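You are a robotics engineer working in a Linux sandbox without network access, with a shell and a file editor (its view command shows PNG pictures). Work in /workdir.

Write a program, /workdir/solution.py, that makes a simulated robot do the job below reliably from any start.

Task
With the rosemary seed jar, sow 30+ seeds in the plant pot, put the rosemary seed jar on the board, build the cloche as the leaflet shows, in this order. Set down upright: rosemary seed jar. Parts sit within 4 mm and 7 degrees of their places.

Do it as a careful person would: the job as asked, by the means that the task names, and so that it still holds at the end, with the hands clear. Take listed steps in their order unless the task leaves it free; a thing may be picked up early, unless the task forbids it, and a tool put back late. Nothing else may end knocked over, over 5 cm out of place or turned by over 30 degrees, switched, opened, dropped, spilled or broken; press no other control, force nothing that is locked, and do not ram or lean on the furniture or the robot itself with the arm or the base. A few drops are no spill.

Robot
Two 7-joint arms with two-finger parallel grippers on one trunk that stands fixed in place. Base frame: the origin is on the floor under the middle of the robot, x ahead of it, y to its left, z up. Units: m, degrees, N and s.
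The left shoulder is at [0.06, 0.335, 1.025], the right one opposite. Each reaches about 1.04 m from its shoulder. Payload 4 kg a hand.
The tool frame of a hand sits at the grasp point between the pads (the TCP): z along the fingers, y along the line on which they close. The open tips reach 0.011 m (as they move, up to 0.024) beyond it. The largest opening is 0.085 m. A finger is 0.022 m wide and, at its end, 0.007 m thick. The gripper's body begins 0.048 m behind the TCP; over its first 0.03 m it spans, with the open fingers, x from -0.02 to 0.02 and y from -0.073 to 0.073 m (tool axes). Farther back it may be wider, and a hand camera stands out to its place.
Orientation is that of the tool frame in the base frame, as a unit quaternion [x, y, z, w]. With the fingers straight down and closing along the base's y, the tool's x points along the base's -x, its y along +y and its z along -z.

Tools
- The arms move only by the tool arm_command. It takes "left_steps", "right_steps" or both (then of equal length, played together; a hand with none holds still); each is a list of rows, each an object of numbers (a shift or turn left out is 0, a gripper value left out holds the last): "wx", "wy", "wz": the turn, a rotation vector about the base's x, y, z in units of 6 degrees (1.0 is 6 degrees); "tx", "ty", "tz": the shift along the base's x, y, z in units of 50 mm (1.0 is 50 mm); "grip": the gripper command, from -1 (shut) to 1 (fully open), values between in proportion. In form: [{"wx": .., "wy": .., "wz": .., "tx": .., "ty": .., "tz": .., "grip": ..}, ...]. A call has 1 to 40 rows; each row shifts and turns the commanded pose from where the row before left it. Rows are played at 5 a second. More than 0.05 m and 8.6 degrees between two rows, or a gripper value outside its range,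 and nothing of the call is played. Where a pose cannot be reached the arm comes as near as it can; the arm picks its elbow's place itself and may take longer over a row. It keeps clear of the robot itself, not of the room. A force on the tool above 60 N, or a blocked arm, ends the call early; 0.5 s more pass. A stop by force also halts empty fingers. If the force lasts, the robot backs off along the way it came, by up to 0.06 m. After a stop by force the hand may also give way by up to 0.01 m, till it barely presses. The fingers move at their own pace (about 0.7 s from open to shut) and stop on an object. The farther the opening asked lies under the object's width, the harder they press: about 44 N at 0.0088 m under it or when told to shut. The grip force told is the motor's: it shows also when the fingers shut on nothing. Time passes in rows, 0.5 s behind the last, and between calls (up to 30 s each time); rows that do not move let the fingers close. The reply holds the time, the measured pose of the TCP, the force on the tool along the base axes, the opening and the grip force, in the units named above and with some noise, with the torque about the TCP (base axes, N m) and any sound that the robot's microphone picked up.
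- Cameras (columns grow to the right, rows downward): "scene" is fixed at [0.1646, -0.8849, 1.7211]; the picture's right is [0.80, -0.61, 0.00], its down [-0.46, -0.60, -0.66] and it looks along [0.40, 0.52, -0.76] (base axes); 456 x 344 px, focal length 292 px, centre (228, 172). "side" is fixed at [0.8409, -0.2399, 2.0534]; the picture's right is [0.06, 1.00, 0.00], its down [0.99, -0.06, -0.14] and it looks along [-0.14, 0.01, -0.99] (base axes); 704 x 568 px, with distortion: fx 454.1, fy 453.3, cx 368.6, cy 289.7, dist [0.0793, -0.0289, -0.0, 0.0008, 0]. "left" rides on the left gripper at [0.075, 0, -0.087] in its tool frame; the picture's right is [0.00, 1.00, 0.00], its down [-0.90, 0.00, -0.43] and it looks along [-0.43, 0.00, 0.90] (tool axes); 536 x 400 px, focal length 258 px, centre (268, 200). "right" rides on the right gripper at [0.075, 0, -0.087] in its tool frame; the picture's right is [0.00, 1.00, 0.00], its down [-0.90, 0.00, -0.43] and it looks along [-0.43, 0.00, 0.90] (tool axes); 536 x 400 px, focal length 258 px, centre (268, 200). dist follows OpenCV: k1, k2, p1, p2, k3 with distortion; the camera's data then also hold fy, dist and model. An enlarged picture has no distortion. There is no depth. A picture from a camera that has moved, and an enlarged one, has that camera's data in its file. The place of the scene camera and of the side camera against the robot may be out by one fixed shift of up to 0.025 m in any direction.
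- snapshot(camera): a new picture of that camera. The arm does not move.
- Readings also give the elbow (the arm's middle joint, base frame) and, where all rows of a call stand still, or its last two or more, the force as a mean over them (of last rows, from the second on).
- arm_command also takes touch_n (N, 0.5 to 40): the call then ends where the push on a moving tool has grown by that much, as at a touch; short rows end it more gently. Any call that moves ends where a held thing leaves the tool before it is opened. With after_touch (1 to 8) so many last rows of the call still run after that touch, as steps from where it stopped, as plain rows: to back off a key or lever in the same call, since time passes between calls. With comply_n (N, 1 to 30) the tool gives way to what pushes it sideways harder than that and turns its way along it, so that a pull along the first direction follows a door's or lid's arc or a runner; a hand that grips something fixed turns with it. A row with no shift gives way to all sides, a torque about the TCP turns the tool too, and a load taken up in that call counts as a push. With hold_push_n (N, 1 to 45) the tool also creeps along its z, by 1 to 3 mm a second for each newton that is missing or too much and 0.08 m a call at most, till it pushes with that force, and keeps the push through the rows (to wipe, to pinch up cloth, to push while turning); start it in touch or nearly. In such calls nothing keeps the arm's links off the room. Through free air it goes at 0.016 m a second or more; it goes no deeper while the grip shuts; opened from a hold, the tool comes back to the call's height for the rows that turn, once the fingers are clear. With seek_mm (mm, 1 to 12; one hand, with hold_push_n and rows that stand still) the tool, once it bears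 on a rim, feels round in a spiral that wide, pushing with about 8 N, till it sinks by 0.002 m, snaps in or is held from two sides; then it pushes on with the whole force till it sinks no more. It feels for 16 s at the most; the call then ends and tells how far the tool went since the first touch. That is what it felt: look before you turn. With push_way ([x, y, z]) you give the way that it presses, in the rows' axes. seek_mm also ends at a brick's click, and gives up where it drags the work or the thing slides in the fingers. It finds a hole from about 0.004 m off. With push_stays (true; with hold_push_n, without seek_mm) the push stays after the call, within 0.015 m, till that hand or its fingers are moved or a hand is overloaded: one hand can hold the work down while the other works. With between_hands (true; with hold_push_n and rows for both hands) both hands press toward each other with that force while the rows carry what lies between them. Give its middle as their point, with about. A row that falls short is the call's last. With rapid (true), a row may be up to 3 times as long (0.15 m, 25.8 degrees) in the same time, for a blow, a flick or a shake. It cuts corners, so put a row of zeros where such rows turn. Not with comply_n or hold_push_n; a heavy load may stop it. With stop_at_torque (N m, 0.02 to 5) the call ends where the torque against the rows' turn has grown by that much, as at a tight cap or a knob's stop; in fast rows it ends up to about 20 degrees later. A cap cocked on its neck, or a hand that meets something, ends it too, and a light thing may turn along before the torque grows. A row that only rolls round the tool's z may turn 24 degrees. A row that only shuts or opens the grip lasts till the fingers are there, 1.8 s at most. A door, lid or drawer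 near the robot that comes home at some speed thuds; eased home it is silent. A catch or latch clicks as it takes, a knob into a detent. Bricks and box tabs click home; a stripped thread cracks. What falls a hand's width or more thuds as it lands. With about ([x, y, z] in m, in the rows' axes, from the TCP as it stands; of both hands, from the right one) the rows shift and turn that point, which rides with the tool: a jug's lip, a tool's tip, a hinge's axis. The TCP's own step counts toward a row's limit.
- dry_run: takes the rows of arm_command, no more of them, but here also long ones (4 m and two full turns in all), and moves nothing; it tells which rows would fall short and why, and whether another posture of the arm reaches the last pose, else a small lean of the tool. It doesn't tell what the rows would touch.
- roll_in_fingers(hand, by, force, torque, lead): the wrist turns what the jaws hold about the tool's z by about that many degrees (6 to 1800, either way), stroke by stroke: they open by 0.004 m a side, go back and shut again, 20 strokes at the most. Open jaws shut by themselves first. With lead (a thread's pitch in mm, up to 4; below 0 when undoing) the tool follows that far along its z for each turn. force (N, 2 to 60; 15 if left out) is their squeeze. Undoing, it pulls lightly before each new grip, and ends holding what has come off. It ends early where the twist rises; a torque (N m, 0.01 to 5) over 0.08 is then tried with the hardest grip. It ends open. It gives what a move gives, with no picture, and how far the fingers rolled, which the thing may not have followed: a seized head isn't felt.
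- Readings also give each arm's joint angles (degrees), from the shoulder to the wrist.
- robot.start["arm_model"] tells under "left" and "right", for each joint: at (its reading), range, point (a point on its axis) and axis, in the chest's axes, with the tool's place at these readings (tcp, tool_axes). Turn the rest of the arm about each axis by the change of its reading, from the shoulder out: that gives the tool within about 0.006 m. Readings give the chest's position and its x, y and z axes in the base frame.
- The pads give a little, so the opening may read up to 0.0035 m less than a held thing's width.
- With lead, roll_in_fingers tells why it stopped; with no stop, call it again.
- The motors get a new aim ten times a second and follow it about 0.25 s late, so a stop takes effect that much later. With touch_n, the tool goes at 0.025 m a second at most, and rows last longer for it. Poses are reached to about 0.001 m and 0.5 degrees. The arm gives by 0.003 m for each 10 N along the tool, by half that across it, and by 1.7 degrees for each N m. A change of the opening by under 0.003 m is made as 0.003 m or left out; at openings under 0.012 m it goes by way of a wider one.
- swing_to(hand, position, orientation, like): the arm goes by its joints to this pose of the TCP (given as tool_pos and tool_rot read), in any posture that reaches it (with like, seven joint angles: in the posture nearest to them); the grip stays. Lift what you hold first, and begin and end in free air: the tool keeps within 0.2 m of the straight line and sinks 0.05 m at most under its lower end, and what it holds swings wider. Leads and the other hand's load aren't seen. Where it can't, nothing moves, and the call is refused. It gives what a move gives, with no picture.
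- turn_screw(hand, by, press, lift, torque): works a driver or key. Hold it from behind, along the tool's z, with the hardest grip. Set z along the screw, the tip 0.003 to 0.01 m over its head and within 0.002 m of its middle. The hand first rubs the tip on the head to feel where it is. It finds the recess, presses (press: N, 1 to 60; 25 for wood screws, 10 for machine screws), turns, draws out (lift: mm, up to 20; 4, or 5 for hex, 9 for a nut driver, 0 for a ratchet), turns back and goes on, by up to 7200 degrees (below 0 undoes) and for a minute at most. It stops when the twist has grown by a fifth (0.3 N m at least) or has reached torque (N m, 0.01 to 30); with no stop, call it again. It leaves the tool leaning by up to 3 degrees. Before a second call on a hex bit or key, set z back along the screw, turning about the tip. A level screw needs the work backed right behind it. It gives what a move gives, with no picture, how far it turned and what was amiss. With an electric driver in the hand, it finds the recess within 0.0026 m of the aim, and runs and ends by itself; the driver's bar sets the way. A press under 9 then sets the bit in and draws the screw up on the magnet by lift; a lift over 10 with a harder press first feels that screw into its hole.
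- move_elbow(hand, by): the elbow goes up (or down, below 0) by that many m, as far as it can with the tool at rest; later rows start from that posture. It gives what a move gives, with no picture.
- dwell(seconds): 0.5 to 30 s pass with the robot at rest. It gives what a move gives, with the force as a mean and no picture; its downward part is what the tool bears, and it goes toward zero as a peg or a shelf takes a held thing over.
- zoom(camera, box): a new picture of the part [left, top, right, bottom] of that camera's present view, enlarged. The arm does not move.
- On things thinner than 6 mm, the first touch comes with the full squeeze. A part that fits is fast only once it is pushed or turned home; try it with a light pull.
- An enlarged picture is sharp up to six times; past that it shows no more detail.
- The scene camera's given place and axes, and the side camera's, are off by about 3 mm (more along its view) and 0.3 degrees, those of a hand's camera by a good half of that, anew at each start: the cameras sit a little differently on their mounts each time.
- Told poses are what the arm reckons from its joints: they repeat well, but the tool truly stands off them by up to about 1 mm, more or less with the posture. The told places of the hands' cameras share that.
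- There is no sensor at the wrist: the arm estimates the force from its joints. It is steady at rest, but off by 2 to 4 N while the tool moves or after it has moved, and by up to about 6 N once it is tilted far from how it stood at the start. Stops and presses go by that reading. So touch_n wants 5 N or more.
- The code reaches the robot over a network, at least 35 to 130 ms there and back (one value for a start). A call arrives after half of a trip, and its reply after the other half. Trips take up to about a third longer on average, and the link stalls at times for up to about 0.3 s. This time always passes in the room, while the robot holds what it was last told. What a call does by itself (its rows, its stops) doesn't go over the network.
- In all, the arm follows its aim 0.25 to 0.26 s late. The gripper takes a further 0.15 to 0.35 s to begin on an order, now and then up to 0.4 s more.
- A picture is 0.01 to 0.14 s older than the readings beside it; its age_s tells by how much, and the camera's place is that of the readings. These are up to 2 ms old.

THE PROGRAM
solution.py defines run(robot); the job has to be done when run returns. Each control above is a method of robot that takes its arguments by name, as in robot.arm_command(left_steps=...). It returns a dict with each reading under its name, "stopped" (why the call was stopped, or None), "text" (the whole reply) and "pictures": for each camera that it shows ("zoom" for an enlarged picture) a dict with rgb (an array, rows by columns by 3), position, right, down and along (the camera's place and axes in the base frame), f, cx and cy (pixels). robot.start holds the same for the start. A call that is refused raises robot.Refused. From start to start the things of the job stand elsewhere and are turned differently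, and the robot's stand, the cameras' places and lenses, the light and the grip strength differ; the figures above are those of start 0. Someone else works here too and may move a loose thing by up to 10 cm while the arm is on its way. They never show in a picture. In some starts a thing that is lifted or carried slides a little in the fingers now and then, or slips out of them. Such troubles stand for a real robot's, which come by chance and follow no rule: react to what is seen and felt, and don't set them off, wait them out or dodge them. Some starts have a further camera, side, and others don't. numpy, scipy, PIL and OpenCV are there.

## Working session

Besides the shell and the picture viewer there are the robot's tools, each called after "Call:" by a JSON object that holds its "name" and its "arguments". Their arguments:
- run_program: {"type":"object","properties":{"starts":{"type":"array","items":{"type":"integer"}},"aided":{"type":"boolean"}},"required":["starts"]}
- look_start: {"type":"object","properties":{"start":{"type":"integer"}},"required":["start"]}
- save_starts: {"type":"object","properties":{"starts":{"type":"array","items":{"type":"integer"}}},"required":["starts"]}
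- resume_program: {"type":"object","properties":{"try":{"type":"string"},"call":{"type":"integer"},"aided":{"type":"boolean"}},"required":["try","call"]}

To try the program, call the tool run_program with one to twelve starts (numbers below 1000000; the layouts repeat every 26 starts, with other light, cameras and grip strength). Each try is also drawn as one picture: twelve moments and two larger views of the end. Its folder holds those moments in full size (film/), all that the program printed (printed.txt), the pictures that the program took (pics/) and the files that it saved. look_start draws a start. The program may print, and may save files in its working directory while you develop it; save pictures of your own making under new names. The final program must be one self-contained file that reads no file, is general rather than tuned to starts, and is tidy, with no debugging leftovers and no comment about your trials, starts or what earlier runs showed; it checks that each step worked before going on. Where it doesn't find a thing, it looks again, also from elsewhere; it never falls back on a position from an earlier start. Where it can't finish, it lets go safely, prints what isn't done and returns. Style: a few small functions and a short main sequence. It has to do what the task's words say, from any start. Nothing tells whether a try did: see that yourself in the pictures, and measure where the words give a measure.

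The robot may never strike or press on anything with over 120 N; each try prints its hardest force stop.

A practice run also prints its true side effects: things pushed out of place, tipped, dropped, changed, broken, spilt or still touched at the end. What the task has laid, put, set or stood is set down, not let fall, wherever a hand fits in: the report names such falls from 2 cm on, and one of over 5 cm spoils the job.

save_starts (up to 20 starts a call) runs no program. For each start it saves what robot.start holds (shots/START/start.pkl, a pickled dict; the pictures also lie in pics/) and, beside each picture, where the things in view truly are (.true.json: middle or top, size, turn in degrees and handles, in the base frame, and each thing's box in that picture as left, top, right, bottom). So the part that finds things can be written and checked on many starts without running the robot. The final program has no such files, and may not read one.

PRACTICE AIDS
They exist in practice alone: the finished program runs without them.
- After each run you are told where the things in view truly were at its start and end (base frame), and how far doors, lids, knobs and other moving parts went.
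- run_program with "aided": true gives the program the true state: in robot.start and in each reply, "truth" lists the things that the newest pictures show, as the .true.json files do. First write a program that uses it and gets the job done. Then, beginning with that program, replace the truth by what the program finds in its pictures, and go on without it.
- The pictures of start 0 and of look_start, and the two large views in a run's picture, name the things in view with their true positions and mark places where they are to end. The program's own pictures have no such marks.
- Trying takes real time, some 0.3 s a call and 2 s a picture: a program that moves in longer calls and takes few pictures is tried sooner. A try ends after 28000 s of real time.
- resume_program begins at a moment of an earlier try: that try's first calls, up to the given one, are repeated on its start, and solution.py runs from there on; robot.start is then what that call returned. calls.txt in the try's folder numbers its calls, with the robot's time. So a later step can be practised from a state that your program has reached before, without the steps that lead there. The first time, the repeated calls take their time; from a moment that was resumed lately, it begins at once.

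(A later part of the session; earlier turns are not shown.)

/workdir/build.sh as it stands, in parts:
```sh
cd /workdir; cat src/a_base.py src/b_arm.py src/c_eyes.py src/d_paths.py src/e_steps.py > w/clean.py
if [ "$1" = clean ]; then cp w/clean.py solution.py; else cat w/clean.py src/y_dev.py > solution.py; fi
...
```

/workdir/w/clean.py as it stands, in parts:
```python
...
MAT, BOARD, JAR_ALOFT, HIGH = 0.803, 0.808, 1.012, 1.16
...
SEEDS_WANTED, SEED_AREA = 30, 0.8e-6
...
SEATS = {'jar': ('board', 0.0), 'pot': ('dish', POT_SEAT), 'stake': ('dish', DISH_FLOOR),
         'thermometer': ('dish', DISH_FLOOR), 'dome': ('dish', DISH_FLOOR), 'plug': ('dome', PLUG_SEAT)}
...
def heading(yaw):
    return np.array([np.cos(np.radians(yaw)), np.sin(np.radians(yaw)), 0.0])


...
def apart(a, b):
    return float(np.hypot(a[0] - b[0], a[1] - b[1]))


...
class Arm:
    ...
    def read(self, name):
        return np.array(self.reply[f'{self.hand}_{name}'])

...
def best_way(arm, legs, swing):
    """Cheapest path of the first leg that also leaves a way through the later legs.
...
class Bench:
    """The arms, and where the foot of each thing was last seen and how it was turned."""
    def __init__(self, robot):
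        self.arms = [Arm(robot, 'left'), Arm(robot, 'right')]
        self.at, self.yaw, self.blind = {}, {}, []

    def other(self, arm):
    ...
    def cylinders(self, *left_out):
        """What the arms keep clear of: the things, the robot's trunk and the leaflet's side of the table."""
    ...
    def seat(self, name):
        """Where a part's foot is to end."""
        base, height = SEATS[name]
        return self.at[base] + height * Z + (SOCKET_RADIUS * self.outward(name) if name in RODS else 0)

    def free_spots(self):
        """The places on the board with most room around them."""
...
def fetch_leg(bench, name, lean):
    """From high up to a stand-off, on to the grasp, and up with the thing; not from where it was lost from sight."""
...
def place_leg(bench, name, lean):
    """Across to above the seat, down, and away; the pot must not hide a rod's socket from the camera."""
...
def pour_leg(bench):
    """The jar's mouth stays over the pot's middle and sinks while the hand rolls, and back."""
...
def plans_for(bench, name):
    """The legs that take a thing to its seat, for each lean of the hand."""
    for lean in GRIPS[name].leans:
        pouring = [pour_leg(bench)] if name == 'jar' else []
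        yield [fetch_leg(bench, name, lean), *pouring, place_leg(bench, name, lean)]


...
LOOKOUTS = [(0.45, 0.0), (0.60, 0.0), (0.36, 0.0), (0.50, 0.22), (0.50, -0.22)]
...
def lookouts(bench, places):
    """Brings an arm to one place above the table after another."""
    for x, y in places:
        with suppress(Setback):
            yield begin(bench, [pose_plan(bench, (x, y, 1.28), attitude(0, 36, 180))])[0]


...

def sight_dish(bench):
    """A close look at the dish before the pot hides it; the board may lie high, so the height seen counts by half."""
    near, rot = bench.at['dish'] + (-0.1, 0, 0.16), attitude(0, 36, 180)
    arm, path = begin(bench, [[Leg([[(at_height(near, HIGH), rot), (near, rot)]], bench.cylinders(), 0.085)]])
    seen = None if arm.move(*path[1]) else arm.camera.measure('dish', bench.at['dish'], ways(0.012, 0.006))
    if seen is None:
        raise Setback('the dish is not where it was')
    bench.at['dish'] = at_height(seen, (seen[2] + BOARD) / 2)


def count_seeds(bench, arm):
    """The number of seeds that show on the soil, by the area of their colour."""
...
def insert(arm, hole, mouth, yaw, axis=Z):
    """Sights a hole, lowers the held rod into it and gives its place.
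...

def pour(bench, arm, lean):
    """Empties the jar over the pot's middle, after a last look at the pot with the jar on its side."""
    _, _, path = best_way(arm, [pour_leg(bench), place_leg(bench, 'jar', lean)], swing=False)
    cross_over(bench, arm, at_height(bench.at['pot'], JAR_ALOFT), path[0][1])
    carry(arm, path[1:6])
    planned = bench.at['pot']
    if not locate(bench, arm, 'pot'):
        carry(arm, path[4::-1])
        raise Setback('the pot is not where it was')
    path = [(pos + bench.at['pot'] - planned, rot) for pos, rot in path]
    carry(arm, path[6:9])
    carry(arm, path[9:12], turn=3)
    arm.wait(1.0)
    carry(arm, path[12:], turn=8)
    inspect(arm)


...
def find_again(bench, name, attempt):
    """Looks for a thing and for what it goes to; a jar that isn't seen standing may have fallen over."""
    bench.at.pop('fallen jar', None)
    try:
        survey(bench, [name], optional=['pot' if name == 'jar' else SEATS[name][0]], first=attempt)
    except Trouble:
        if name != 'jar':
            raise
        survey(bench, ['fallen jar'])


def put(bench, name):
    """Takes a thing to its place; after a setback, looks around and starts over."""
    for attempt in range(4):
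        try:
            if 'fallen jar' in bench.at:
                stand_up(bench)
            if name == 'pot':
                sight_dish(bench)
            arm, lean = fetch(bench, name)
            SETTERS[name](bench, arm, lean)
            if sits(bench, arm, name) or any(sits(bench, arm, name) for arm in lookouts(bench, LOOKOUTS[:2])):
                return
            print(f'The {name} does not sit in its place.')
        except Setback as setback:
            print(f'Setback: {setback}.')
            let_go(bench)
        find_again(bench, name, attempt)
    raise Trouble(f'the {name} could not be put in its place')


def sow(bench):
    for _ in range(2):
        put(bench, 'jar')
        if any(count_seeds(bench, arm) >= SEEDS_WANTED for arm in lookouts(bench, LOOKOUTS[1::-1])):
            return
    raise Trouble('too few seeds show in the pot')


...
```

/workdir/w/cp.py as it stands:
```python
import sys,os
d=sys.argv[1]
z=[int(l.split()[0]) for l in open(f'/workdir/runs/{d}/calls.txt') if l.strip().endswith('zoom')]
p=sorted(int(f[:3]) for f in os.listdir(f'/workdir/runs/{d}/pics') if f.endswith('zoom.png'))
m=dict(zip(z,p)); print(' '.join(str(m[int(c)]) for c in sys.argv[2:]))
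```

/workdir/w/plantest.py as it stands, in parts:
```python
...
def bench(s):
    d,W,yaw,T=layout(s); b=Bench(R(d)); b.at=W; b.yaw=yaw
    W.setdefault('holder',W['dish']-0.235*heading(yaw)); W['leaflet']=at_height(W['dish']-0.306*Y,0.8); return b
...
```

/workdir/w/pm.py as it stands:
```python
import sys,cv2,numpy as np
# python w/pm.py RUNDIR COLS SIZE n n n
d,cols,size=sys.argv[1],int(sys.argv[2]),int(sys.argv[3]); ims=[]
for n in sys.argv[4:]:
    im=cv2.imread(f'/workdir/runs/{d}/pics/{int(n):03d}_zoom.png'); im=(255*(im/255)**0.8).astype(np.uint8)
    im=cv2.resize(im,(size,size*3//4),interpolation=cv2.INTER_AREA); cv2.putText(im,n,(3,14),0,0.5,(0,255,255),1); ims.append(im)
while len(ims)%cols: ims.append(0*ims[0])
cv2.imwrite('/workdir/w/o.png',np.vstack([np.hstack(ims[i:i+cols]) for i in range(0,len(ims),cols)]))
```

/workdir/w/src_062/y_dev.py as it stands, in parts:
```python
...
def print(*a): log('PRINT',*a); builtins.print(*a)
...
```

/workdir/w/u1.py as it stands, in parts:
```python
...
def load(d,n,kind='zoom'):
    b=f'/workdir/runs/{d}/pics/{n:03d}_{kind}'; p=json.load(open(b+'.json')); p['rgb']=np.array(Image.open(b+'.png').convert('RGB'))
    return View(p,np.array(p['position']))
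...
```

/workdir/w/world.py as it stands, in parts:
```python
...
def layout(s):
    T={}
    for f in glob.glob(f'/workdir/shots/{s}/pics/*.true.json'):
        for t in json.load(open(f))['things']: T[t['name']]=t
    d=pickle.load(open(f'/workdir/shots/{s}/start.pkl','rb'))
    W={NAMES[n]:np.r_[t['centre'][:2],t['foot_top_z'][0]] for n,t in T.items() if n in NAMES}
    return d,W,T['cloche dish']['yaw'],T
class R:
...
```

View /workdir/w/o.png

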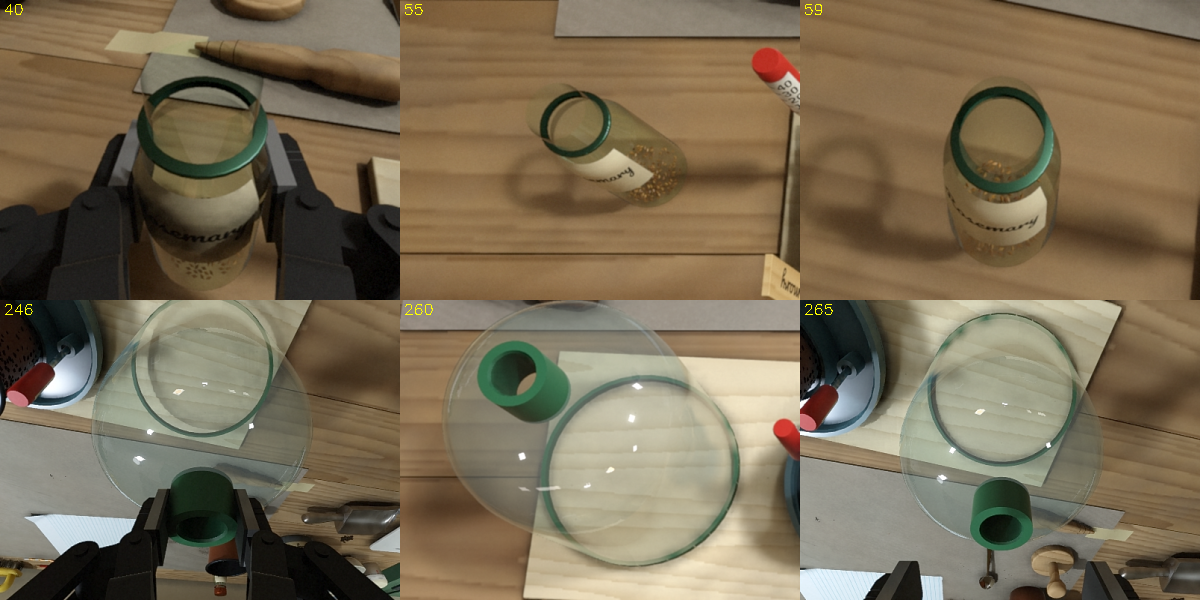

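Call:
{"name": "run_program", "arguments": {"starts": [209,212,214,216,218,220,221,222,224,226,228,232]}}

```text
start 209: the program ran to its end; ended at 508 s after 264 calls; force stops 0; side effects: none; picture: runs/063_start209/film.png
truly, at the start (base frame, m): rosemary seed jar middle [0.695, 0.283, 0.843], turned -87.0 degrees; plant pot middle [0.911, 0.024, 0.846], turned 121.0 degrees; board top [0.668, -0.043, 0.808], turned -90.0 degrees; cloche dish middle [0.668, -0.043, 0.826], turned -90.0 degrees; plant stake middle [0.621, 0.19, 0.869], turned -90.0 degrees; stem thermometer middle [0.714, 0.195, 0.869], turned -89.0 degrees; clear dome middle [0.67, -0.237, 0.901], turned -90.0 degrees; vent plug middle [0.717, 0.108, 0.82], turned -90.0 degrees; stake holder middle [0.666, 0.192, 0.823], turned -90.0 degrees; cloche board middle [0.668, -0.043, 0.804], turned -90.0 degrees; wooden dibber middle [0.835, 0.251, 0.813], turned 82.0 degrees
truly, at the end (base frame, m): rosemary seed jar middle [0.605, 0.108, 0.851], turned -3.0 degrees; plant pot middle [0.67, -0.042, 0.878], turned 133.0 degrees; board top [0.668, -0.043, 0.808], turned -90.0 degrees; cloche dish middle [0.668, -0.043, 0.826], turned -90.0 degrees; plant stake middle [0.668, 0.016, 0.872], turned -89.0 degrees; stem thermometer middle [0.667, -0.101, 0.872], turned -107.0 degrees; clear dome middle [0.669, -0.043, 0.908], turned -89.0 degrees; vent plug middle [0.67, -0.044, 1.001], turned -90.0 degrees; cloche board middle [0.668, -0.043, 0.804], turned -90.0 degrees; stake holder middle [0.666, 0.194, 0.823], turned -89.0 degrees
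truly, parts that move: seed drawer slides from 0 (shut) to 300 (open) mm: 0 at the start, 0 to 0 on the way, 0 at the end; label drawer slides from 0 (shut) to 300 (open) mm: 0 at the start, 0 to 0 on the way, 0 at the end; mister nozzle turns from 0 (shut) to 90 (open) degrees: 90 at the start, 90 to 90 on the way, 90 at the end; mister trigger turns from 0 (shut) to 20 (open) degrees: -0 at the start, -0 to -0 on the way, -0 at the end
Done: the seeds are sown, the jar is on the board and the cloche is built.

start 212: the program ran to its end; ended at 548 s after 274 calls; force stops 0; side effects: none; picture: runs/063_start212/film.png
truly, at the start (base frame, m): rosemary seed jar middle [0.681, 0.268, 0.843], turned -84.0 degrees; plant pot middle [0.86, -0.174, 0.846], turned -76.0 degrees; board top [0.617, -0.075, 0.808], turned -90.0 degrees; cloche dish middle [0.617, -0.075, 0.826], turned -90.0 degrees; plant stake middle [0.571, 0.157, 0.869], turned -90.0 degrees; stem thermometer middle [0.664, 0.163, 0.869], turned -90.0 degrees; clear dome middle [0.618, -0.27, 0.901], turned -90.0 degrees; vent plug middle [0.666, 0.075, 0.82], turned -90.0 degrees; cloche board middle [0.617, -0.075, 0.804], turned -90.0 degrees; stake holder middle [0.616, 0.16, 0.823], turned -90.0 degrees
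truly, at the end (base frame, m): rosemary seed jar middle [0.557, 0.062, 0.851], turned -80.0 degrees; plant pot middle [0.617, -0.074, 0.878], turned -50.0 degrees; board top [0.617, -0.075, 0.808], turned -90.0 degrees; cloche dish middle [0.617, -0.075, 0.826], turned -90.0 degrees; plant stake middle [0.617, -0.018, 0.872], turned -90.0 degrees; stem thermometer middle [0.617, -0.136, 0.872], turned -97.0 degrees; clear dome middle [0.617, -0.074, 0.908], turned -53.0 degrees; vent plug middle [0.607, 0.041, 0.82], turned -88.0 degrees
truly, parts that move: seed drawer slides from 0 (shut) to 300 (open) mm: 0 at the start, 0 to 0 on the way, 0 at the end; kitchen scale tare button slides from 0 (shut) to 2 (open) mm: -0 at the start, -0 to -0 on the way, -0 at the end; mister nozzle turns from 0 (shut) to 90 (open) degrees: 90 at the start, 90 to 90 on the way, 90 at the end; mister trigger turns from 0 (shut) to 20 (open) degrees: -0 at the start, -0 to -0 on the way, -0 at the end; label drawer slides from 0 (shut) to 300 (open) mm: 0 at the start, 0 to 0 on the way, 0 at the end
Setback: the plug is not where it was.
Setback: the plug is not where it was.
Setback: no arm has a clear way.
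Setback: no arm has a clear way.
Stopped: the plug could not be put in its place. Not done: plug.

start 214: the program ran to its end; ended at 517 s after 275 calls; force stops 0; side effects: none; picture: runs/063_start214/film.png
truly, at the start (base frame, m): rosemary seed jar middle [0.628, 0.308, 0.843], turned -78.0 degrees; plant pot middle [0.841, -0.066, 0.846], turned -82.0 degrees; board top [0.612, -0.05, 0.808], turned -90.0 degrees; cloche dish middle [0.612, -0.05, 0.826], turned -90.0 degrees; plant stake middle [0.565, 0.183, 0.869], turned -90.0 degrees; stem thermometer middle [0.657, 0.188, 0.869], turned -89.0 degrees; clear dome middle [0.613, -0.245, 0.901], turned -90.0 degrees; vent plug middle [0.66, 0.101, 0.82], turned -90.0 degrees; stake holder middle [0.61, 0.185, 0.823], turned -90.0 degrees; cloche board middle [0.612, -0.05, 0.804], turned -90.0 degrees
truly, at the end (base frame, m): rosemary seed jar middle [0.549, 0.084, 0.851], turned -102.0 degrees; plant pot middle [0.612, -0.05, 0.878], turned -58.0 degrees; board top [0.612, -0.05, 0.808], turned -90.0 degrees; cloche dish middle [0.612, -0.05, 0.826], turned -90.0 degrees; plant stake middle [0.611, 0.01, 0.872], turned -90.0 degrees; stem thermometer middle [0.611, -0.111, 0.872], turned -106.0 degrees; clear dome middle [0.61, -0.049, 0.908], turned -89.0 degrees; vent plug middle [0.611, -0.05, 1.001], turned -77.0 degrees; cloche board middle [0.612, -0.05, 0.804], turned -90.0 degrees; stake holder middle [0.609, 0.186, 0.823], turned -89.0 degrees
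truly, parts that move: seed drawer slides from 0 (shut) to 300 (open) mm: 0 at the start, 0 to 0 on the way, 0 at the end; label drawer slides from 0 (shut) to 300 (open) mm: 0 at the start, 0 to 0 on the way, 0 at the end; mister nozzle turns from 0 (shut) to 90 (open) degrees: 90 at the start, 90 to 90 on the way, 90 at the end; mister trigger turns from 0 (shut) to 20 (open) degrees: -0 at the start, -0 to -0 on the way, -0 at the end
Setback: the dome is not where it was.
Done: the seeds are sown, the jar is on the board and the cloche is built.

start 216: the program ran to its end; ended at 511 s after 262 calls; force stops 0; side effects: none; picture: runs/063_start216/film.png
truly, at the start (base frame, m): rosemary seed jar middle [0.658, 0.361, 0.843], turned -92.0 degrees; plant pot middle [0.835, -0.105, 0.846], turned 168.0 degrees; board top [0.622, -0.044, 0.808], turned -92.0 degrees; cloche dish middle [0.622, -0.044, 0.826], turned -92.0 degrees; plant stake middle [0.583, 0.19, 0.869], turned -92.0 degrees; stem thermometer middle [0.676, 0.192, 0.869], turned -92.0 degrees; clear dome middle [0.616, -0.239, 0.901], turned -92.0 degrees; vent plug middle [0.676, 0.105, 0.82], turned -92.0 degrees; cloche board middle [0.622, -0.044, 0.804], turned -92.0 degrees; stake holder middle [0.628, 0.191, 0.823], turned -92.0 degrees
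truly, at the end (base frame, m): rosemary seed jar middle [0.568, 0.094, 0.851], turned -128.0 degrees; plant pot middle [0.622, -0.043, 0.878], turned -180.0 degrees; board top [0.622, -0.044, 0.808], turned -92.0 degrees; cloche dish middle [0.622, -0.044, 0.826], turned -92.0 degrees; plant stake middle [0.624, 0.014, 0.872], turned -92.0 degrees; stem thermometer middle [0.62, -0.105, 0.872], turned -110.0 degrees; clear dome middle [0.622, -0.044, 0.908], turned -55.0 degrees; vent plug middle [0.623, -0.045, 1.001], turned -79.0 degrees; cloche board middle [0.622, -0.044, 0.804], turned -92.0 degrees; stake holder middle [0.628, 0.191, 0.823], turned -92.0 degrees
truly, parts that move: seed drawer slides from 0 (shut) to 300 (open) mm: 0 at the start, 0 to 0 on the way, 0 at the end; label drawer slides from 0 (shut) to 300 (open) mm: 0 at the start, 0 to 0 on the way, 0 at the end; mister nozzle turns from 0 (shut) to 90 (open) degrees: 90 at the start, 90 to 90 on the way, 90 at the end; mister trigger turns from 0 (shut) to 20 (open) degrees: -0 at the start, -0 to -0 on the way, -0 at the end
Done: the seeds are sown, the jar is on the board and the cloche is built.

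start 218: the program ran to its end; ended at 555 s after 271 calls; force stops 0; side effects: none; picture: runs/063_start218/film.png
truly, at the start (base frame, m): rosemary seed jar middle [0.641, 0.372, 0.843], turned -77.0 degrees; plant pot middle [0.875, -0.016, 0.846], turned -42.0 degrees; board top [0.633, -0.036, 0.808], turned -90.0 degrees; cloche dish middle [0.633, -0.036, 0.826], turned -90.0 degrees; plant stake middle [0.587, 0.197, 0.869], turned -90.0 degrees; stem thermometer middle [0.68, 0.202, 0.869], turned -90.0 degrees; clear dome middle [0.633, -0.231, 0.901], turned -90.0 degrees; vent plug middle [0.683, 0.114, 0.82], turned -90.0 degrees; cloche board middle [0.633, -0.036, 0.804], turned -90.0 degrees; stake holder middle [0.632, 0.199, 0.823], turned -90.0 degrees; label drawer middle [0.671, 0.0, 0.689], slid to 0.0 (shut 0.0, open 0.3)
truly, at the end (base frame, m): rosemary seed jar middle [0.573, 0.1, 0.851], turned -101.0 degrees; plant pot middle [0.634, -0.036, 0.878], turned -29.0 degrees; board top [0.633, -0.036, 0.808], turned -90.0 degrees; cloche dish middle [0.633, -0.036, 0.826], turned -90.0 degrees; plant stake middle [0.633, 0.024, 0.872], turned -90.0 degrees; stem thermometer middle [0.636, -0.093, 0.872], turned -93.0 degrees; clear dome middle [0.633, -0.035, 0.908], turned -43.0 degrees; vent plug middle [0.633, -0.035, 1.001], turned -78.0 degrees; cloche board middle [0.633, -0.036, 0.804], turned -90.0 degrees; stake holder middle [0.632, 0.2, 0.823], turned -90.0 degrees
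truly, parts that move: label drawer slides from 0 (shut) to 300 (open) mm: 0 at the start, 0 to 0 on the way, 0 at the end; seed drawer slides from 0 (shut) to 300 (open) mm: 0 at the start, 0 to 0 on the way, 0 at the end; kitchen scale tare button slides from 0 (shut) to 2 (open) mm: -0 at the start, -0 to -0 on the way, -0 at the end; cloth drawer slides from 0 (shut) to 300 (open) mm: 0 at the start, 0 to 0 on the way, 0 at the end; mister trigger turns from 0 (shut) to 20 (open) degrees: -0 at the start, -0 to -0 on the way, -0 at the end
Setback: the dome is not where it was.
Done: the seeds are sown, the jar is on the board and the cloche is built.

start 220: the program ran to its end; ended at 492 s after 261 calls; force stops 0; side effects: none; picture: runs/063_start220/film.png
truly, at the start (base frame, m): rosemary seed jar middle [0.584, 0.381, 0.843], turned -92.0 degrees; plant pot middle [0.786, -0.075, 0.846], turned -175.0 degrees; board top [0.563, 0.021, 0.808], turned 89.0 degrees; cloche dish middle [0.563, 0.021, 0.826], turned 89.0 degrees; plant stake middle [0.602, -0.217, 0.869], turned 89.0 degrees; stem thermometer middle [0.514, -0.216, 0.869], turned 88.0 degrees; clear dome middle [0.568, 0.216, 0.901], turned 89.0 degrees; vent plug middle [0.509, -0.127, 0.82], turned 89.0 degrees; stake holder middle [0.557, -0.214, 0.823], turned 89.0 degrees; cloche board middle [0.563, 0.021, 0.804], turned 89.0 degrees
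truly, at the end (base frame, m): rosemary seed jar middle [0.58, -0.129, 0.851], turned -68.0 degrees; plant pot middle [0.563, 0.023, 0.878], turned -161.0 degrees; board top [0.563, 0.021, 0.808], turned 89.0 degrees; cloche dish middle [0.563, 0.021, 0.826], turned 89.0 degrees; plant stake middle [0.562, -0.037, 0.872], turned 89.0 degrees; stem thermometer middle [0.567, 0.082, 0.872], turned 102.0 degrees; clear dome middle [0.564, 0.02, 0.908], turned 76.0 degrees; vent plug middle [0.565, 0.02, 1.001], turned 112.0 degrees; cloche board middle [0.563, 0.021, 0.804], turned 89.0 degrees; stake holder middle [0.557, -0.214, 0.823], turned 89.0 degrees
truly, parts that move: seed drawer slides from 0 (shut) to 300 (open) mm: 0 at the start, 0 to 0 on the way, 0 at the end; kitchen scale tare button slides from 0 (shut) to 2 (open) mm: -0 at the start, -0 to -0 on the way, -0 at the end; mister nozzle turns from 0 (shut) to 90 (open) degrees: 90 at the start, 90 to 90 on the way, 90 at the end; mister trigger turns from 0 (shut) to 20 (open) degrees: -0 at the start, -0 to -0 on the way, -0 at the end; label drawer slides from 0 (shut) to 300 (open) mm: 0 at the start, 0 to 0 on the way, 0 at the end; cloth drawer slides from 0 (shut) to 300 (open) mm: 0 at the start, 0 to 0 on the way, 0 at the end
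Done: the seeds are sown, the jar is on the board and the cloche is built.

start 221: the program ran to its end; ended at 491 s after 253 calls; force stops 0; side effects: none; picture: runs/063_start221/film.png
truly, at the start (base frame, m): rosemary seed jar middle [0.669, 0.433, 0.843], turned -89.0 degrees; plant pot middle [0.948, 0.147, 0.846], turned 90.0 degrees; board top [0.67, 0.033, 0.808], turned -88.0 degrees; cloche dish middle [0.67, 0.033, 0.826], turned -88.0 degrees; plant stake middle [0.618, 0.265, 0.869], turned -88.0 degrees; stem thermometer middle [0.711, 0.272, 0.869], turned -88.0 degrees; clear dome middle [0.676, -0.162, 0.901], turned -88.0 degrees; vent plug middle [0.716, 0.185, 0.82], turned -88.0 degrees; cloche board middle [0.67, 0.033, 0.804], turned -88.0 degrees
truly, at the end (base frame, m): rosemary seed jar middle [0.605, 0.182, 0.851], turned 8.0 degrees; plant pot middle [0.67, 0.034, 0.878], turned 104.0 degrees; board top [0.67, 0.033, 0.808], turned -88.0 degrees; cloche dish middle [0.67, 0.033, 0.826], turned -88.0 degrees; plant stake middle [0.668, 0.092, 0.872], turned -88.0 degrees; stem thermometer middle [0.67, -0.027, 0.872], turned -103.0 degrees; clear dome middle [0.67, 0.034, 0.908], turned -76.0 degrees; vent plug middle [0.67, 0.033, 1.001], turned -76.0 degrees; cloche board middle [0.67, 0.033, 0.804], turned -88.0 degrees; stake holder middle [0.663, 0.269, 0.823], turned -88.0 degrees
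truly, parts that move: seed drawer slides from 0 (shut) to 300 (open) mm: 0 at the start, 0 to 0 on the way, 0 at the end; label drawer slides from 0 (shut) to 300 (open) mm: 0 at the start, 0 to 0 on the way, 0 at the end; mister nozzle turns from 0 (shut) to 90 (open) degrees: 90 at the start, 90 to 90 on the way, 90 at the end; mister trigger turns from 0 (shut) to 20 (open) degrees: -0 at the start, -0 to -0 on the way, -0 at the end
Done: the seeds are sown, the jar is on the board and the cloche is built.

start 222: the program ran to its end; ended at 510 s after 266 calls; force stops 0; side effects: none; picture: runs/063_start222/film.png
truly, at the start (base frame, m): rosemary seed jar middle [0.701, 0.389, 0.843], turned -82.0 degrees; plant pot middle [0.978, 0.019, 0.846], turned -180.0 degrees; board top [0.673, 0.038, 0.808], turned -92.0 degrees; cloche dish middle [0.673, 0.038, 0.826], turned -92.0 degrees; plant stake middle [0.638, 0.273, 0.869], turned -92.0 degrees; stem thermometer middle [0.73, 0.274, 0.869], turned -92.0 degrees; clear dome middle [0.665, -0.157, 0.901], turned -92.0 degrees; vent plug middle [0.729, 0.186, 0.82], turned -92.0 degrees; stake holder middle [0.683, 0.273, 0.823], turned -92.0 degrees; cloche board middle [0.673, 0.038, 0.804], turned -92.0 degrees
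truly, at the end (base frame, m): rosemary seed jar middle [0.618, 0.192, 0.851], turned -10.0 degrees; plant pot middle [0.673, 0.036, 0.878], turned -169.0 degrees; board top [0.673, 0.038, 0.808], turned -92.0 degrees; cloche dish middle [0.673, 0.038, 0.826], turned -92.0 degrees; plant stake middle [0.675, 0.098, 0.872], turned -92.0 degrees; stem thermometer middle [0.669, -0.023, 0.872], turned -99.0 degrees; clear dome middle [0.674, 0.038, 0.908], turned -45.0 degrees; vent plug middle [0.675, 0.038, 1.001], turned -80.0 degrees; cloche board middle [0.673, 0.038, 0.804], turned -92.0 degrees; stake holder middle [0.682, 0.275, 0.823], turned -92.0 degrees
truly, parts that move: seed drawer slides from 0 (shut) to 300 (open) mm: 0 at the start, 0 to 0 on the way, 0 at the end; kitchen scale tare button slides from 0 (shut) to 2 (open) mm: -0 at the start, -0 to -0 on the way, -0 at the end; mister nozzle turns from 0 (shut) to 90 (open) degrees: 90 at the start, 90 to 90 on the way, 90 at the end; mister trigger turns from 0 (shut) to 20 (open) degrees: -0 at the start, -0 to -0 on the way, -0 at the end; label drawer slides from 0 (shut) to 300 (open) mm: 0 at the start, 0 to 0 on the way, 0 at the end
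Done: the seeds are sown, the jar is on the board and the cloche is built.

start 224: the program ran to its end; ended at 536 s after 269 calls; force stops 0; side effects: none; picture: runs/063_start224/film.png
truly, at the start (base frame, m): rosemary seed jar middle [0.615, 0.3, 0.843], turned -86.0 degrees; plant pot middle [0.874, -0.203, 0.846], turned -116.0 degrees; board top [0.614, -0.087, 0.808], turned -94.0 degrees; cloche dish middle [0.614, -0.087, 0.826], turned -94.0 degrees; plant stake middle [0.583, 0.148, 0.869], turned -94.0 degrees; stem thermometer middle [0.676, 0.147, 0.869], turned -93.0 degrees; clear dome middle [0.602, -0.282, 0.901], turned -94.0 degrees; vent plug middle [0.673, 0.06, 0.82], turned -94.0 degrees; cloche board middle [0.614, -0.087, 0.804], turned -94.0 degrees; stake holder middle [0.628, 0.148, 0.823], turned -94.0 degrees
truly, at the end (base frame, m): rosemary seed jar middle [0.564, 0.053, 0.851], turned -122.0 degrees; plant pot middle [0.614, -0.086, 0.878], turned -93.0 degrees; board top [0.614, -0.087, 0.808], turned -94.0 degrees; cloche dish middle [0.614, -0.087, 0.826], turned -94.0 degrees; plant stake middle [0.617, -0.027, 0.872], turned -94.0 degrees; stem thermometer middle [0.61, -0.148, 0.872], turned -106.0 degrees; clear dome middle [0.615, -0.086, 0.908], turned -70.0 degrees; vent plug middle [0.615, -0.087, 1.001], turned -82.0 degrees; cloche board middle [0.614, -0.087, 0.804], turned -94.0 degrees; stake holder middle [0.628, 0.148, 0.823], turned -94.0 degrees
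truly, parts that move: seed drawer slides from 0 (shut) to 300 (open) mm: 0 at the start, 0 to 0 on the way, 0 at the end; label drawer slides from 0 (shut) to 300 (open) mm: 0 at the start, 0 to 0 on the way, 0 at the end; mister nozzle turns from 0 (shut) to 90 (open) degrees: 90 at the start, 90 to 90 on the way, 90 at the end; mister trigger turns from 0 (shut) to 20 (open) degrees: -0 at the start, -0 to -0 on the way, -0 at the end
Done: the seeds are sown, the jar is on the board and the cloche is built.

start 226: the program ran to its end; ended at 490 s after 254 calls; force stops 0; side effects: none; picture: runs/063_start226/film.png
truly, at the start (base frame, m): rosemary seed jar middle [0.706, 0.379, 0.843], turned -95.0 degrees; plant pot middle [0.898, 0.094, 0.846], turned 78.0 degrees; board top [0.66, 0.016, 0.808], turned -90.0 degrees; cloche dish middle [0.66, 0.016, 0.826], turned -90.0 degrees; plant stake middle [0.615, 0.249, 0.869], turned -90.0 degrees; stem thermometer middle [0.708, 0.254, 0.869], turned -90.0 degrees; clear dome middle [0.66, -0.179, 0.901], turned -90.0 degrees; vent plug middle [0.71, 0.166, 0.82], turned -90.0 degrees; stake holder middle [0.66, 0.251, 0.823], turned -90.0 degrees; cloche board middle [0.66, 0.016, 0.804], turned -90.0 degrees
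truly, at the end (base frame, m): rosemary seed jar middle [0.6, 0.167, 0.851], turned 1.0 degrees; plant pot middle [0.661, 0.015, 0.878], turned 89.0 degrees; board top [0.66, 0.016, 0.808], turned -90.0 degrees; cloche dish middle [0.66, 0.016, 0.826], turned -90.0 degrees; plant stake middle [0.66, 0.074, 0.872], turned -91.0 degrees; stem thermometer middle [0.658, -0.045, 0.872], turned -90.0 degrees; clear dome middle [0.662, 0.016, 0.908], turned -102.0 degrees; vent plug middle [0.663, 0.016, 1.001], turned -78.0 degrees; cloche board middle [0.66, 0.016, 0.804], turned -90.0 degrees; stake holder middle [0.66, 0.251, 0.823], turned -90.0 degrees
truly, parts that move: seed drawer slides from 0 (shut) to 300 (open) mm: 0 at the start, 0 to 0 on the way, 0 at the end; kitchen scale tare button slides from 0 (shut) to 2 (open) mm: -0 at the start, -0 to -0 on the way, -0 at the end; label drawer slides from 0 (shut) to 300 (open) mm: 0 at the start, 0 to 0 on the way, 0 at the end; mister nozzle turns from 0 (shut) to 90 (open) degrees: 90 at the start, 90 to 90 on the way, 90 at the end; mister trigger turns from 0 (shut) to 20 (open) degrees: -0 at the start, -0 to -0 on the way, -0 at the end
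Done: the seeds are sown, the jar is on the board and the cloche is built.

start 228: the program ran to its end; ended at 499 s after 261 calls; force stops 0; side effects: none; picture: runs/063_start228/film.png
truly, at the start (base frame, m): rosemary seed jar middle [0.666, 0.415, 0.843], turned -79.0 degrees; plant pot middle [0.909, 0.007, 0.846], turned 99.0 degrees; board top [0.665, 0.063, 0.808], turned -86.0 degrees; cloche dish middle [0.665, 0.063, 0.826], turned -86.0 degrees; plant stake middle [0.605, 0.292, 0.869], turned -86.0 degrees; stem thermometer middle [0.697, 0.303, 0.869], turned -86.0 degrees; clear dome middle [0.678, -0.132, 0.901], turned -86.0 degrees; vent plug middle [0.705, 0.216, 0.82], turned -86.0 degrees; cloche board middle [0.665, 0.063, 0.804], turned -86.0 degrees
truly, at the end (base frame, m): rosemary seed jar middle [0.595, 0.209, 0.851], turned 6.0 degrees; plant pot middle [0.666, 0.062, 0.878], turned 135.0 degrees; board top [0.666, 0.063, 0.808], turned -86.0 degrees; cloche dish middle [0.666, 0.063, 0.826], turned -86.0 degrees; plant stake middle [0.662, 0.123, 0.872], turned -86.0 degrees; stem thermometer middle [0.67, 0.002, 0.872], turned -72.0 degrees; clear dome middle [0.667, 0.062, 0.908], turned -39.0 degrees; vent plug middle [0.668, 0.062, 1.001], turned -86.0 degrees; cloche board middle [0.666, 0.063, 0.804], turned -86.0 degrees; stake holder middle [0.651, 0.301, 0.823], turned -84.0 degrees
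truly, parts that move: seed drawer slides from 0 (shut) to 300 (open) mm: 0 at the start, 0 to 0 on the way, 0 at the end; kitchen scale tare button slides from 0 (shut) to 2 (open) mm: -0 at the start, -0 to -0 on the way, -0 at the end; mister nozzle turns from 0 (shut) to 90 (open) degrees: 90 at the start, 90 to 90 on the way, 90 at the end; label drawer slides from 0 (shut) to 300 (open) mm: 0 at the start, 0 to 0 on the way, 0 at the end; mister trigger turns from 0 (shut) to 20 (open) degrees: -0 at the start, -0 to -0 on the way, -0 at the end
Done: the seeds are sown, the jar is on the board and the cloche is built.

start 232: the program ran to its end; ended at 522 s after 266 calls; force stops 0; side effects: none; picture: runs/063_start232/film.png
truly, at the start (base frame, m): rosemary seed jar middle [0.662, 0.254, 0.843], turned -90.0 degrees; plant pot middle [0.936, -0.184, 0.846], turned 101.0 degrees; board top [0.613, -0.103, 0.808], turned -90.0 degrees; cloche dish middle [0.613, -0.103, 0.826], turned -90.0 degrees; plant stake middle [0.569, 0.13, 0.869], turned -90.0 degrees; stem thermometer middle [0.661, 0.134, 0.869], turned -90.0 degrees; clear dome middle [0.612, -0.298, 0.901], turned -90.0 degrees; vent plug middle [0.663, 0.047, 0.82], turned -90.0 degrees; stake holder middle [0.614, 0.132, 0.823], turned -90.0 degrees; cloche board middle [0.613, -0.103, 0.804], turned -90.0 degrees
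truly, at the end (base frame, m): rosemary seed jar middle [0.554, 0.035, 0.851], turned -90.0 degrees; plant pot middle [0.613, -0.103, 0.878], turned 102.0 degrees; board top [0.613, -0.103, 0.808], turned -90.0 degrees; cloche dish middle [0.613, -0.104, 0.826], turned -90.0 degrees; plant stake middle [0.613, -0.045, 0.872], turned -90.0 degrees; stem thermometer middle [0.613, -0.165, 0.872], turned -102.0 degrees; clear dome middle [0.615, -0.103, 0.908], turned -78.0 degrees; vent plug middle [0.615, -0.104, 1.001], turned -78.0 degrees; cloche board middle [0.613, -0.103, 0.804], turned -90.0 degrees; stake holder middle [0.613, 0.133, 0.823], turned -90.0 degrees
truly, parts that move: seed drawer slides from 0 (shut) to 300 (open) mm: 0 at the start, 0 to 0 on the way, 0 at the end; label drawer slides from 0 (shut) to 300 (open) mm: 0 at the start, 0 to 0 on the way, 0 at the end; mister nozzle turns from 0 (shut) to 90 (open) degrees: 90 at the start, 90 to 90 on the way, 90 at the end; mister trigger turns from 0 (shut) to 20 (open) degrees: -0 at the start, -0 to -0 on the way, -0 at the end; meter needle turns from -47 (shut) to 47 (open) degrees: -45 at the start, -45 to -45 on the way, -45 at the end
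Done: the seeds are sown, the jar is on the board and the cloche is built.
```

```bash
cd /workdir; cmp solution.py w/solution_062.py && echo same; awk 'NR>228{printf "%s:%s:%s ", $1,$2,substr($4,1,5)}' runs/063_start212/calls.txt; echo; z=$(awk 'NR>228&&$4=="zoom"{print $1}' runs/063_start212/calls.txt | tr '\n' ' '); echo $z; a=$(python w/cp.py 063_start212 $z); echo $a
python - <<EOF
import json,numpy as np
for n in "$a".split():
    p=json.load(open(f'/workdir/runs/063_start212/pics/{int(n):03d}_zoom.json')); print(n,p['position'],p['along'],p['f'])
EOF
```

```text
same
229:470.9:zoom 230:472.6:arm_c 231:475.7:arm_c 232:479.8:swing 233:479.9:zoom 234:479.9:zoom 235:480.0:zoom 236:480.1:zoom 237:481.5:zoom 238:482.6:zoom 239:500.2:swing 240:501.0:arm_c 241:503.9:arm_c 242:504.0:zoom 243:505.2:arm_c 244:508.1:arm_c 245:520.2:swing 246:520.3:zoom 247:520.4:zoom 248:520.5:zoom 249:520.6:zoom 250:521.8:zoom 251:522.4:zoom 252:523.0:zoom 253:523.5:zoom 254:524.6:zoom 255:528.2:swing 256:528.3:zoom 257:528.4:zoom 258:528.5:zoom 259:528.6:zoom 260:529.8:zoom 261:535.6:swing 262:535.7:zoom 263:535.8:zoom 264:535.8:zoom 265:535.9:zoom 266:537.1:zoom 267:538.1:zoom 268:545.1:swing 269:545.2:zoom 270:545.3:zoom 271:545.4:zoom 272:545.4:zoom 273:546.7:zoom 274:547.7:zoom 
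229 233 234 235 236 237 238 242 246 247 248 249 250 251 252 253 254 256 257 258 259 260 262 263 264 265 266 267 269 270 271 272 273 274
263 267 268 269 270 271 272 277 281 282 283 284 285 286 287 288 289 292 293 294 295 296 298 299 300 301 302 303 305 306 307 308 309 310
263 [0.6233, 0.2075, 0.9324] [0.247, -0.7617, -0.599] 848.5
267 [0.4592, -0.0007, 1.3953] [0.1795, 0.0007, -0.9838] 516.1
268 [0.4592, -0.0007, 1.3953] [0.1795, 0.0007, -0.9838] 516.1
269 [0.4593, -0.0007, 1.3953] [0.1794, 0.0006, -0.9838] 516.1
270 [0.4593, -0.0008, 1.3952] [0.1794, 0.0006, -0.9838] 516.1
271 [0.4593, -0.0008, 1.3952] [0.1794, 0.0005, -0.9838] 1055.8
272 [0.4593, -0.0008, 1.3952] [0.1794, 0.0005, -0.9838] 1536.7
277 [0.5098, 0.1119, 0.9871] [0.5216, -0.3841, -0.7618] 980.9
281 [0.6078, -0.0003, 1.3949] [0.1851, -0.0015, -0.9828] 516.1
282 [0.6078, -0.0003, 1.3948] [0.1849, -0.0015, -0.9828] 516.1
283 [0.6078, -0.0003, 1.3947] [0.1848, -0.0015, -0.9828] 516.1
284 [0.6079, -0.0004, 1.3947] [0.1847, -0.0015, -0.9828] 516.1
285 [0.6078, -0.0003, 1.3948] [0.1847, -0.0017, -0.9828] 1121.9
286 [0.6078, -0.0003, 1.3948] [0.1847, -0.0017, -0.9828] 828.2
287 [0.6078, -0.0003, 1.3948] [0.1847, -0.0017, -0.9828] 928.2
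288 [0.6078, -0.0003, 1.3948] [0.1847, -0.0017, -0.9828] 1053.2
289 [0.6078, -0.0003, 1.3948] [0.1847, -0.0017, -0.9828] 1540.5
292 [0.3691, -0.0004, 1.3948] [0.1808, 0.0026, -0.9835] 516.1
293 [0.3691, -0.0003, 1.3948] [0.1806, 0.0027, -0.9836] 516.1
294 [0.3689, -0.0004, 1.3948] [0.1806, 0.0027, -0.9836] 516.1
295 [0.3689, -0.0005, 1.3948] [0.1806, 0.0027, -0.9836] 516.1
296 [0.3689, -0.0006, 1.3948] [0.1805, 0.0029, -0.9836] 934.5
298 [0.3689, -0.0006, 1.3948] [0.1805, 0.0028, -0.9836] 516.1
299 [0.3689, -0.0006, 1.3948] [0.1805, 0.0028, -0.9836] 516.1
300 [0.3689, -0.0006, 1.3948] [0.1805, 0.0028, -0.9836] 516.1
301 [0.3689, -0.0006, 1.3948] [0.1805, 0.0028, -0.9836] 516.1
302 [0.3689, -0.0006, 1.3948] [0.1805, 0.0028, -0.9836] 934.5
303 [0.3689, -0.0006, 1.3948] [0.1805, 0.0028, -0.9836] 1536.7
305 [0.5089, 0.2191, 1.3947] [0.1818, 0.0002, -0.9834] 516.1
306 [0.5089, 0.219, 1.3947] [0.1819, 0.0003, -0.9833] 516.1
307 [0.509, 0.2191, 1.3948] [0.1821, 0.0005, -0.9833] 516.1
308 [0.5089, 0.219, 1.3948] [0.1822, 0.0006, -0.9833] 516.1
309 [0.5089, 0.2187, 1.3947] [0.1821, 0.0011, -0.9833] 1042.5
310 [0.5089, 0.2187, 1.3948] [0.1821, 0.001, -0.9833] 1536.7
```

```bash
cd /workdir; python w/pm.py 063_start212 3 420 263 272 277 289 303 310
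```

```text
(no output)
```

View /workdir/w/o.png

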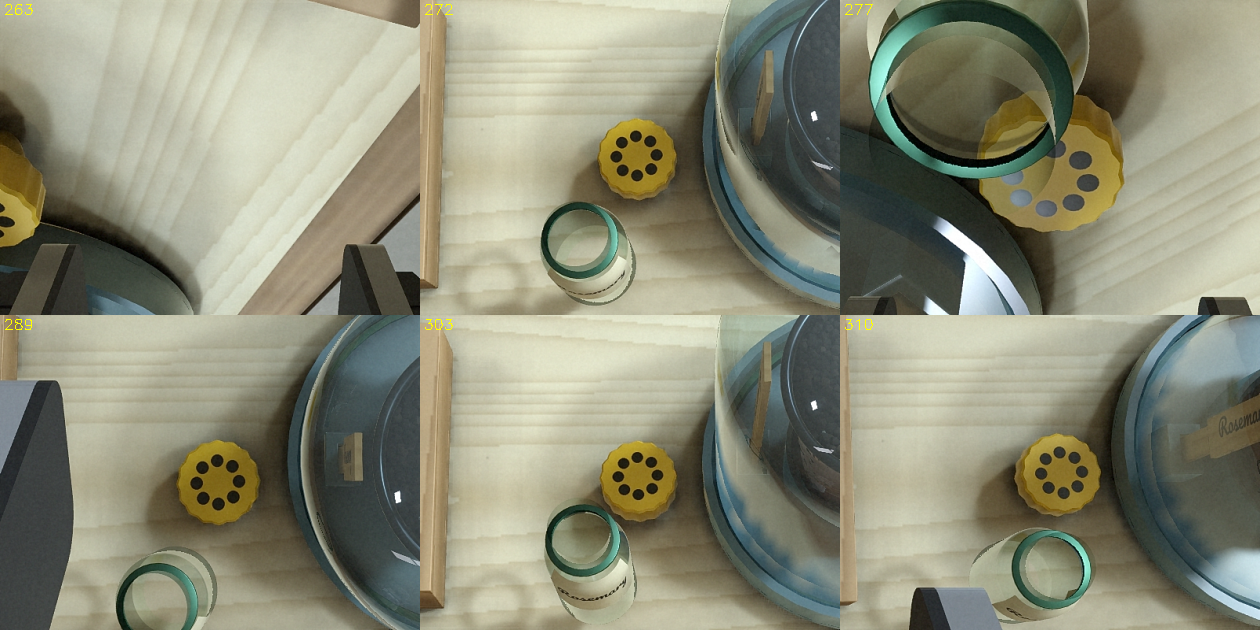

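```bash
cd /workdir; cat w/world.py | head -30; cat > w/u8.py <<'EOF'
import sys; sys.path.insert(0,'/workdir/w')
exec(open('/workdir/w/clean.py').read())
from world import layout,R
from multiprocessing import Pool
Camera=lambda arm:None
def choose(b,plans):
    opts=[]
    for rank,legs in enumerate(plans):
        for a in b.arms: c,q,p=best_way(a,legs,True); opts.append((c+3*rank,a,p,legs))
        best=min(opts,key=lambda o:o[0])
        if best[0]<5: break
    return best
def job(k):
    rg=np.random.default_rng(k); s=4 if k==0 else k%26
    d,W,yaw,T=layout(s); b=Bench(R(d)); b.at=dict(W); b.yaw=dict(board=yaw,dish=yaw,holder=yaw) if np.isscalar(yaw) else dict(yaw); yaw=b.yaw['dish']
    b.at.setdefault('holder',W['dish']-0.235*heading(yaw)); b.at.setdefault('board',W['dish']); b.yaw.setdefault('board',yaw); b.yaw.setdefault('holder',yaw)
    spots=b.free_spots(); b.at['jar']=spots[rg.integers(len(spots))]
    for n in('pot','stake','thermometer','dome'): b.at[n]=b.seat(n)
    home=b.at['plug']
    while True:
        p=home+rg.uniform(0.03,0.1)*heading(rg.uniform(0,360)); C=b.cylinders('plug')
        if (np.linalg.norm(C[:,:2]-p[:2],axis=1)-C[:,2]).min()>0.019+0.008 and abs((p-b.at['board'])@heading(yaw+90))<0.082: break
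    if k==0: p=np.array([0.607,0.041,BOARD]); b.at['jar']=np.array([0.557,0.062,BOARD])
    b.at['plug']=p
    c,a,path,_=choose(b,plans_for(b,'plug'))
    hid=9
    if path:
        for pos,rot in path[1:3]:
            eye=pos+rot.apply([0.075,0,-0.087]); L=np.linspace(eye,p+0.02*Z,60); L=L[L[:,2]<BOARD+0.086]
            hid=min(hid,np.linalg.norm(L[:,:2]-b.at['jar'][:2],axis=1).min())
    out=f"{k:2d} L{s:2d} jar {1000*apart(p,b.at['jar']):3.0f} dish {1000*apart(p,b.at['dish']):3.0f} cost {c:5.0f} sight {1000*hid:3.0f}"
    if c>12 or hid<0.03:
        cj=choose(b,([fetch_leg(b,'jar',70),place_leg(b,'jar',70)] for _ in(0,)))[0]
        sp=b.free_spots(); b.at['jar']=sp[len(sp)//2]
        out+=f" | jar move {cj:4.0f} then {choose(b,plans_for(b,'plug'))[0]:4.0f}"
    return out
with Pool(2) as P: r=P.map(job,range(40))
print('\n'.join(sorted(r,key=lambda l:float(l.split('jar')[1][:4]))))
EOF
time python w/u8.py
```

```text
import json,pickle,glob,numpy as np
NAMES={'rosemary seed jar':'jar','plant pot':'pot','cloche dish':'dish','plant stake':'stake','stem thermometer':'thermometer','clear dome':'dome','vent plug':'plug','stake holder':'holder','cloche leaflet':'leaflet'}
def layout(s):
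    T={}
    for f in glob.glob(f'/workdir/shots/{s}/pics/*.true.json'):
        for t in json.load(open(f))['things']: T[t['name']]=t
    d=pickle.load(open(f'/workdir/shots/{s}/start.pkl','rb'))
    W={NAMES[n]:np.r_[t['centre'][:2],t['foot_top_z'][0]] for n,t in T.items() if n in NAMES}
    return d,W,T['cloche dish']['yaw'],T
class R:
    def __init__(s,d): s.start=d
Still running in the background as job /tmp/bash_jobs.1000/0963e8d6e36e (pid 19157).
```

```bash
cat /tmp/bash_jobs.1000/0963e8d6e36e/stderr | tail; ps aux | grep u8.py | head -5; nproc
```

```text
agent    19304  0.0  0.0   4320  2656 ?        S    05:00   0:00 grep u8.py
2
```

```bash
cd /workdir; kill -- -$(cat /tmp/bash_jobs.1000/0963e8d6e36e/pid); python - <<'EOF'
s=open('/workdir/w/u8.py').read()
s=s[:s.index('with Pool(2)')]+'''
import time
def timed(k):
    t=time.time(); r=job(k); return r+f' ({time.time()-t:.0f}s)'
with Pool(2) as P:
    for r in P.imap_unordered(timed,range(int(sys.argv[1]),int(sys.argv[2]))): print(r,flush=True)
'''
s=s.replace("        cj=choose(b,","        out+=f' n{len(b.free_spots())}'\n        cj=choose(b,")
open('/workdir/w/u8.py','w').write(s)
EOF
OMP_NUM_THREADS=1 OPENBLAS_NUM_THREADS=1 timeout 420 python w/u8.py 0 40
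```

```text
 1 L 1 jar 130 dish 124 cost    30 sight  98 n25 | jar move    6 then   29 (41s)
 0 L 4 jar  54 dish 116 cost    66 sight  12 n25 | jar move    1 then   15 (47s)
 2 L 2 jar 107 dish 188 cost    13 sight 107 n21 | jar move  243 then   13 (34s)
 3 L 3 jar  92 dish 125 cost    42 sight  44 n25 | jar move   13 then   18 (38s)
 4 L 4 jar  62 dish 129 cost    52 sight  30 n25 | jar move    5 then   15 (42s)
 5 L 5 jar  77 dish 180 cost    22 sight  77 n25 | jar move    1 then   22 (39s)
 6 L 6 jar 119 dish 137 cost    16 sight  81 n25 | jar move    7 then   15 (41s)
 7 L 7 jar  58 dish 150 cost    20 sight  58 n25 | jar move    9 then   11 (43s)
 8 L 8 jar  50 dish 171 cost    26 sight  50 n25 | jar move   16 then   16 (36s)
 9 L 9 jar  59 dish 120 cost    33 sight  18 n25 | jar move    7 then   15 (35s)
10 L10 jar 114 dish 132 cost    19 sight  84 n25 | jar move    5 then   17 (35s)
12 L12 jar 138 dish 138 cost    11 sight 138 (7s)
11 L11 jar  66 dish 111 cost    23 sight  20 n25 | jar move   23 then   15 (39s)
13 L13 jar  96 dish 154 cost    21 sight  41 n25 | jar move   11 then   15 (31s)
14 L14 jar  83 dish 126 cost    31 sight  37 n25 | jar move   15 then   17 (33s)
15 L15 jar  82 dish 137 cost    15 sight  82 n25 | jar move    6 then   12 (39s)
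16 L16 jar  51 dish 111 cost    90 sight  15 n23 | jar move   11 then   18 (36s)
17 L17 jar  52 dish 134 cost    64 sight  19 n25 | jar move    6 then   13 (40s)
18 L18 jar  75 dish 189 cost    31 sight  75 n25 | jar move   13 then   31 (33s)
20 L20 jar 148 dish 186 cost    15 sight 140 n23 | jar move    3 then   15 (32s)
19 L19 jar  64 dish 185 cost    31 sight  64 n25 | jar move   11 then   24 (36s)
21 L21 jar  97 dish 192 cost    14 sight  97 n21 | jar move  157 then   14 (34s)
22 L22 jar  60 dish 157 cost    22 sight  60 n25 | jar move    6 then   12 (36s)
```

```bash
cd /workdir; python - <<'EOF'
def edit(p,pairs):
    s=open(p).read()
    for a,b in pairs:
        assert s.count(a)==1,a
        s=s.replace(a,b)
    open(p,'w').write(s)
edit('src/d_paths.py',[
("        self.at, self.yaw, self.blind = {}, {}, []\n","        self.at, self.yaw, self.blind, self.sown = {}, {}, [], False\n"),
("[pour_leg(bench)] if name == 'jar' else []","[] if bench.sown else [pour_leg(bench)]"),
])
edit('src/e_steps.py',[
("    pour(bench, arm, lean)\n    spot","    if not bench.sown:\n        pour(bench, arm, lean)\n    spot"),
("optional=['pot' if name == 'jar' else SEATS[name][0]]","optional=[SEATS[name][0] if bench.sown else 'pot']"),
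("def put(bench, name):",'''def make_room(bench):
    """Where the jar crowds the plug, it goes to a freer place on the board."""
    if apart(bench.at['jar'], bench.at['plug']) < 0.075:
        put(bench, 'jar')
        bench.blind.clear()


def put(bench, name):'''),
("                sight_dish(bench)\n","                sight_dish(bench)\n            if name == 'plug' and attempt > 1:\n                make_room(bench)\n"),
('''        if any(count_seeds(bench, arm) >= SEEDS_WANTED for arm in lookouts(bench, LOOKOUTS[1::-1])):
            return
''','''        bench.sown = any(count_seeds(bench, arm) >= SEEDS_WANTED for arm in lookouts(bench, LOOKOUTS[1::-1]))
        if bench.sown:
            return
'''),
])
EOF
bash build.sh; awk 'length>120{print FILENAME": "FNR}' w/clean.py; diff w/solution_062.py w/clean.py | grep -c '^[<>]'
```

```text
1262 w/clean.py
21
```

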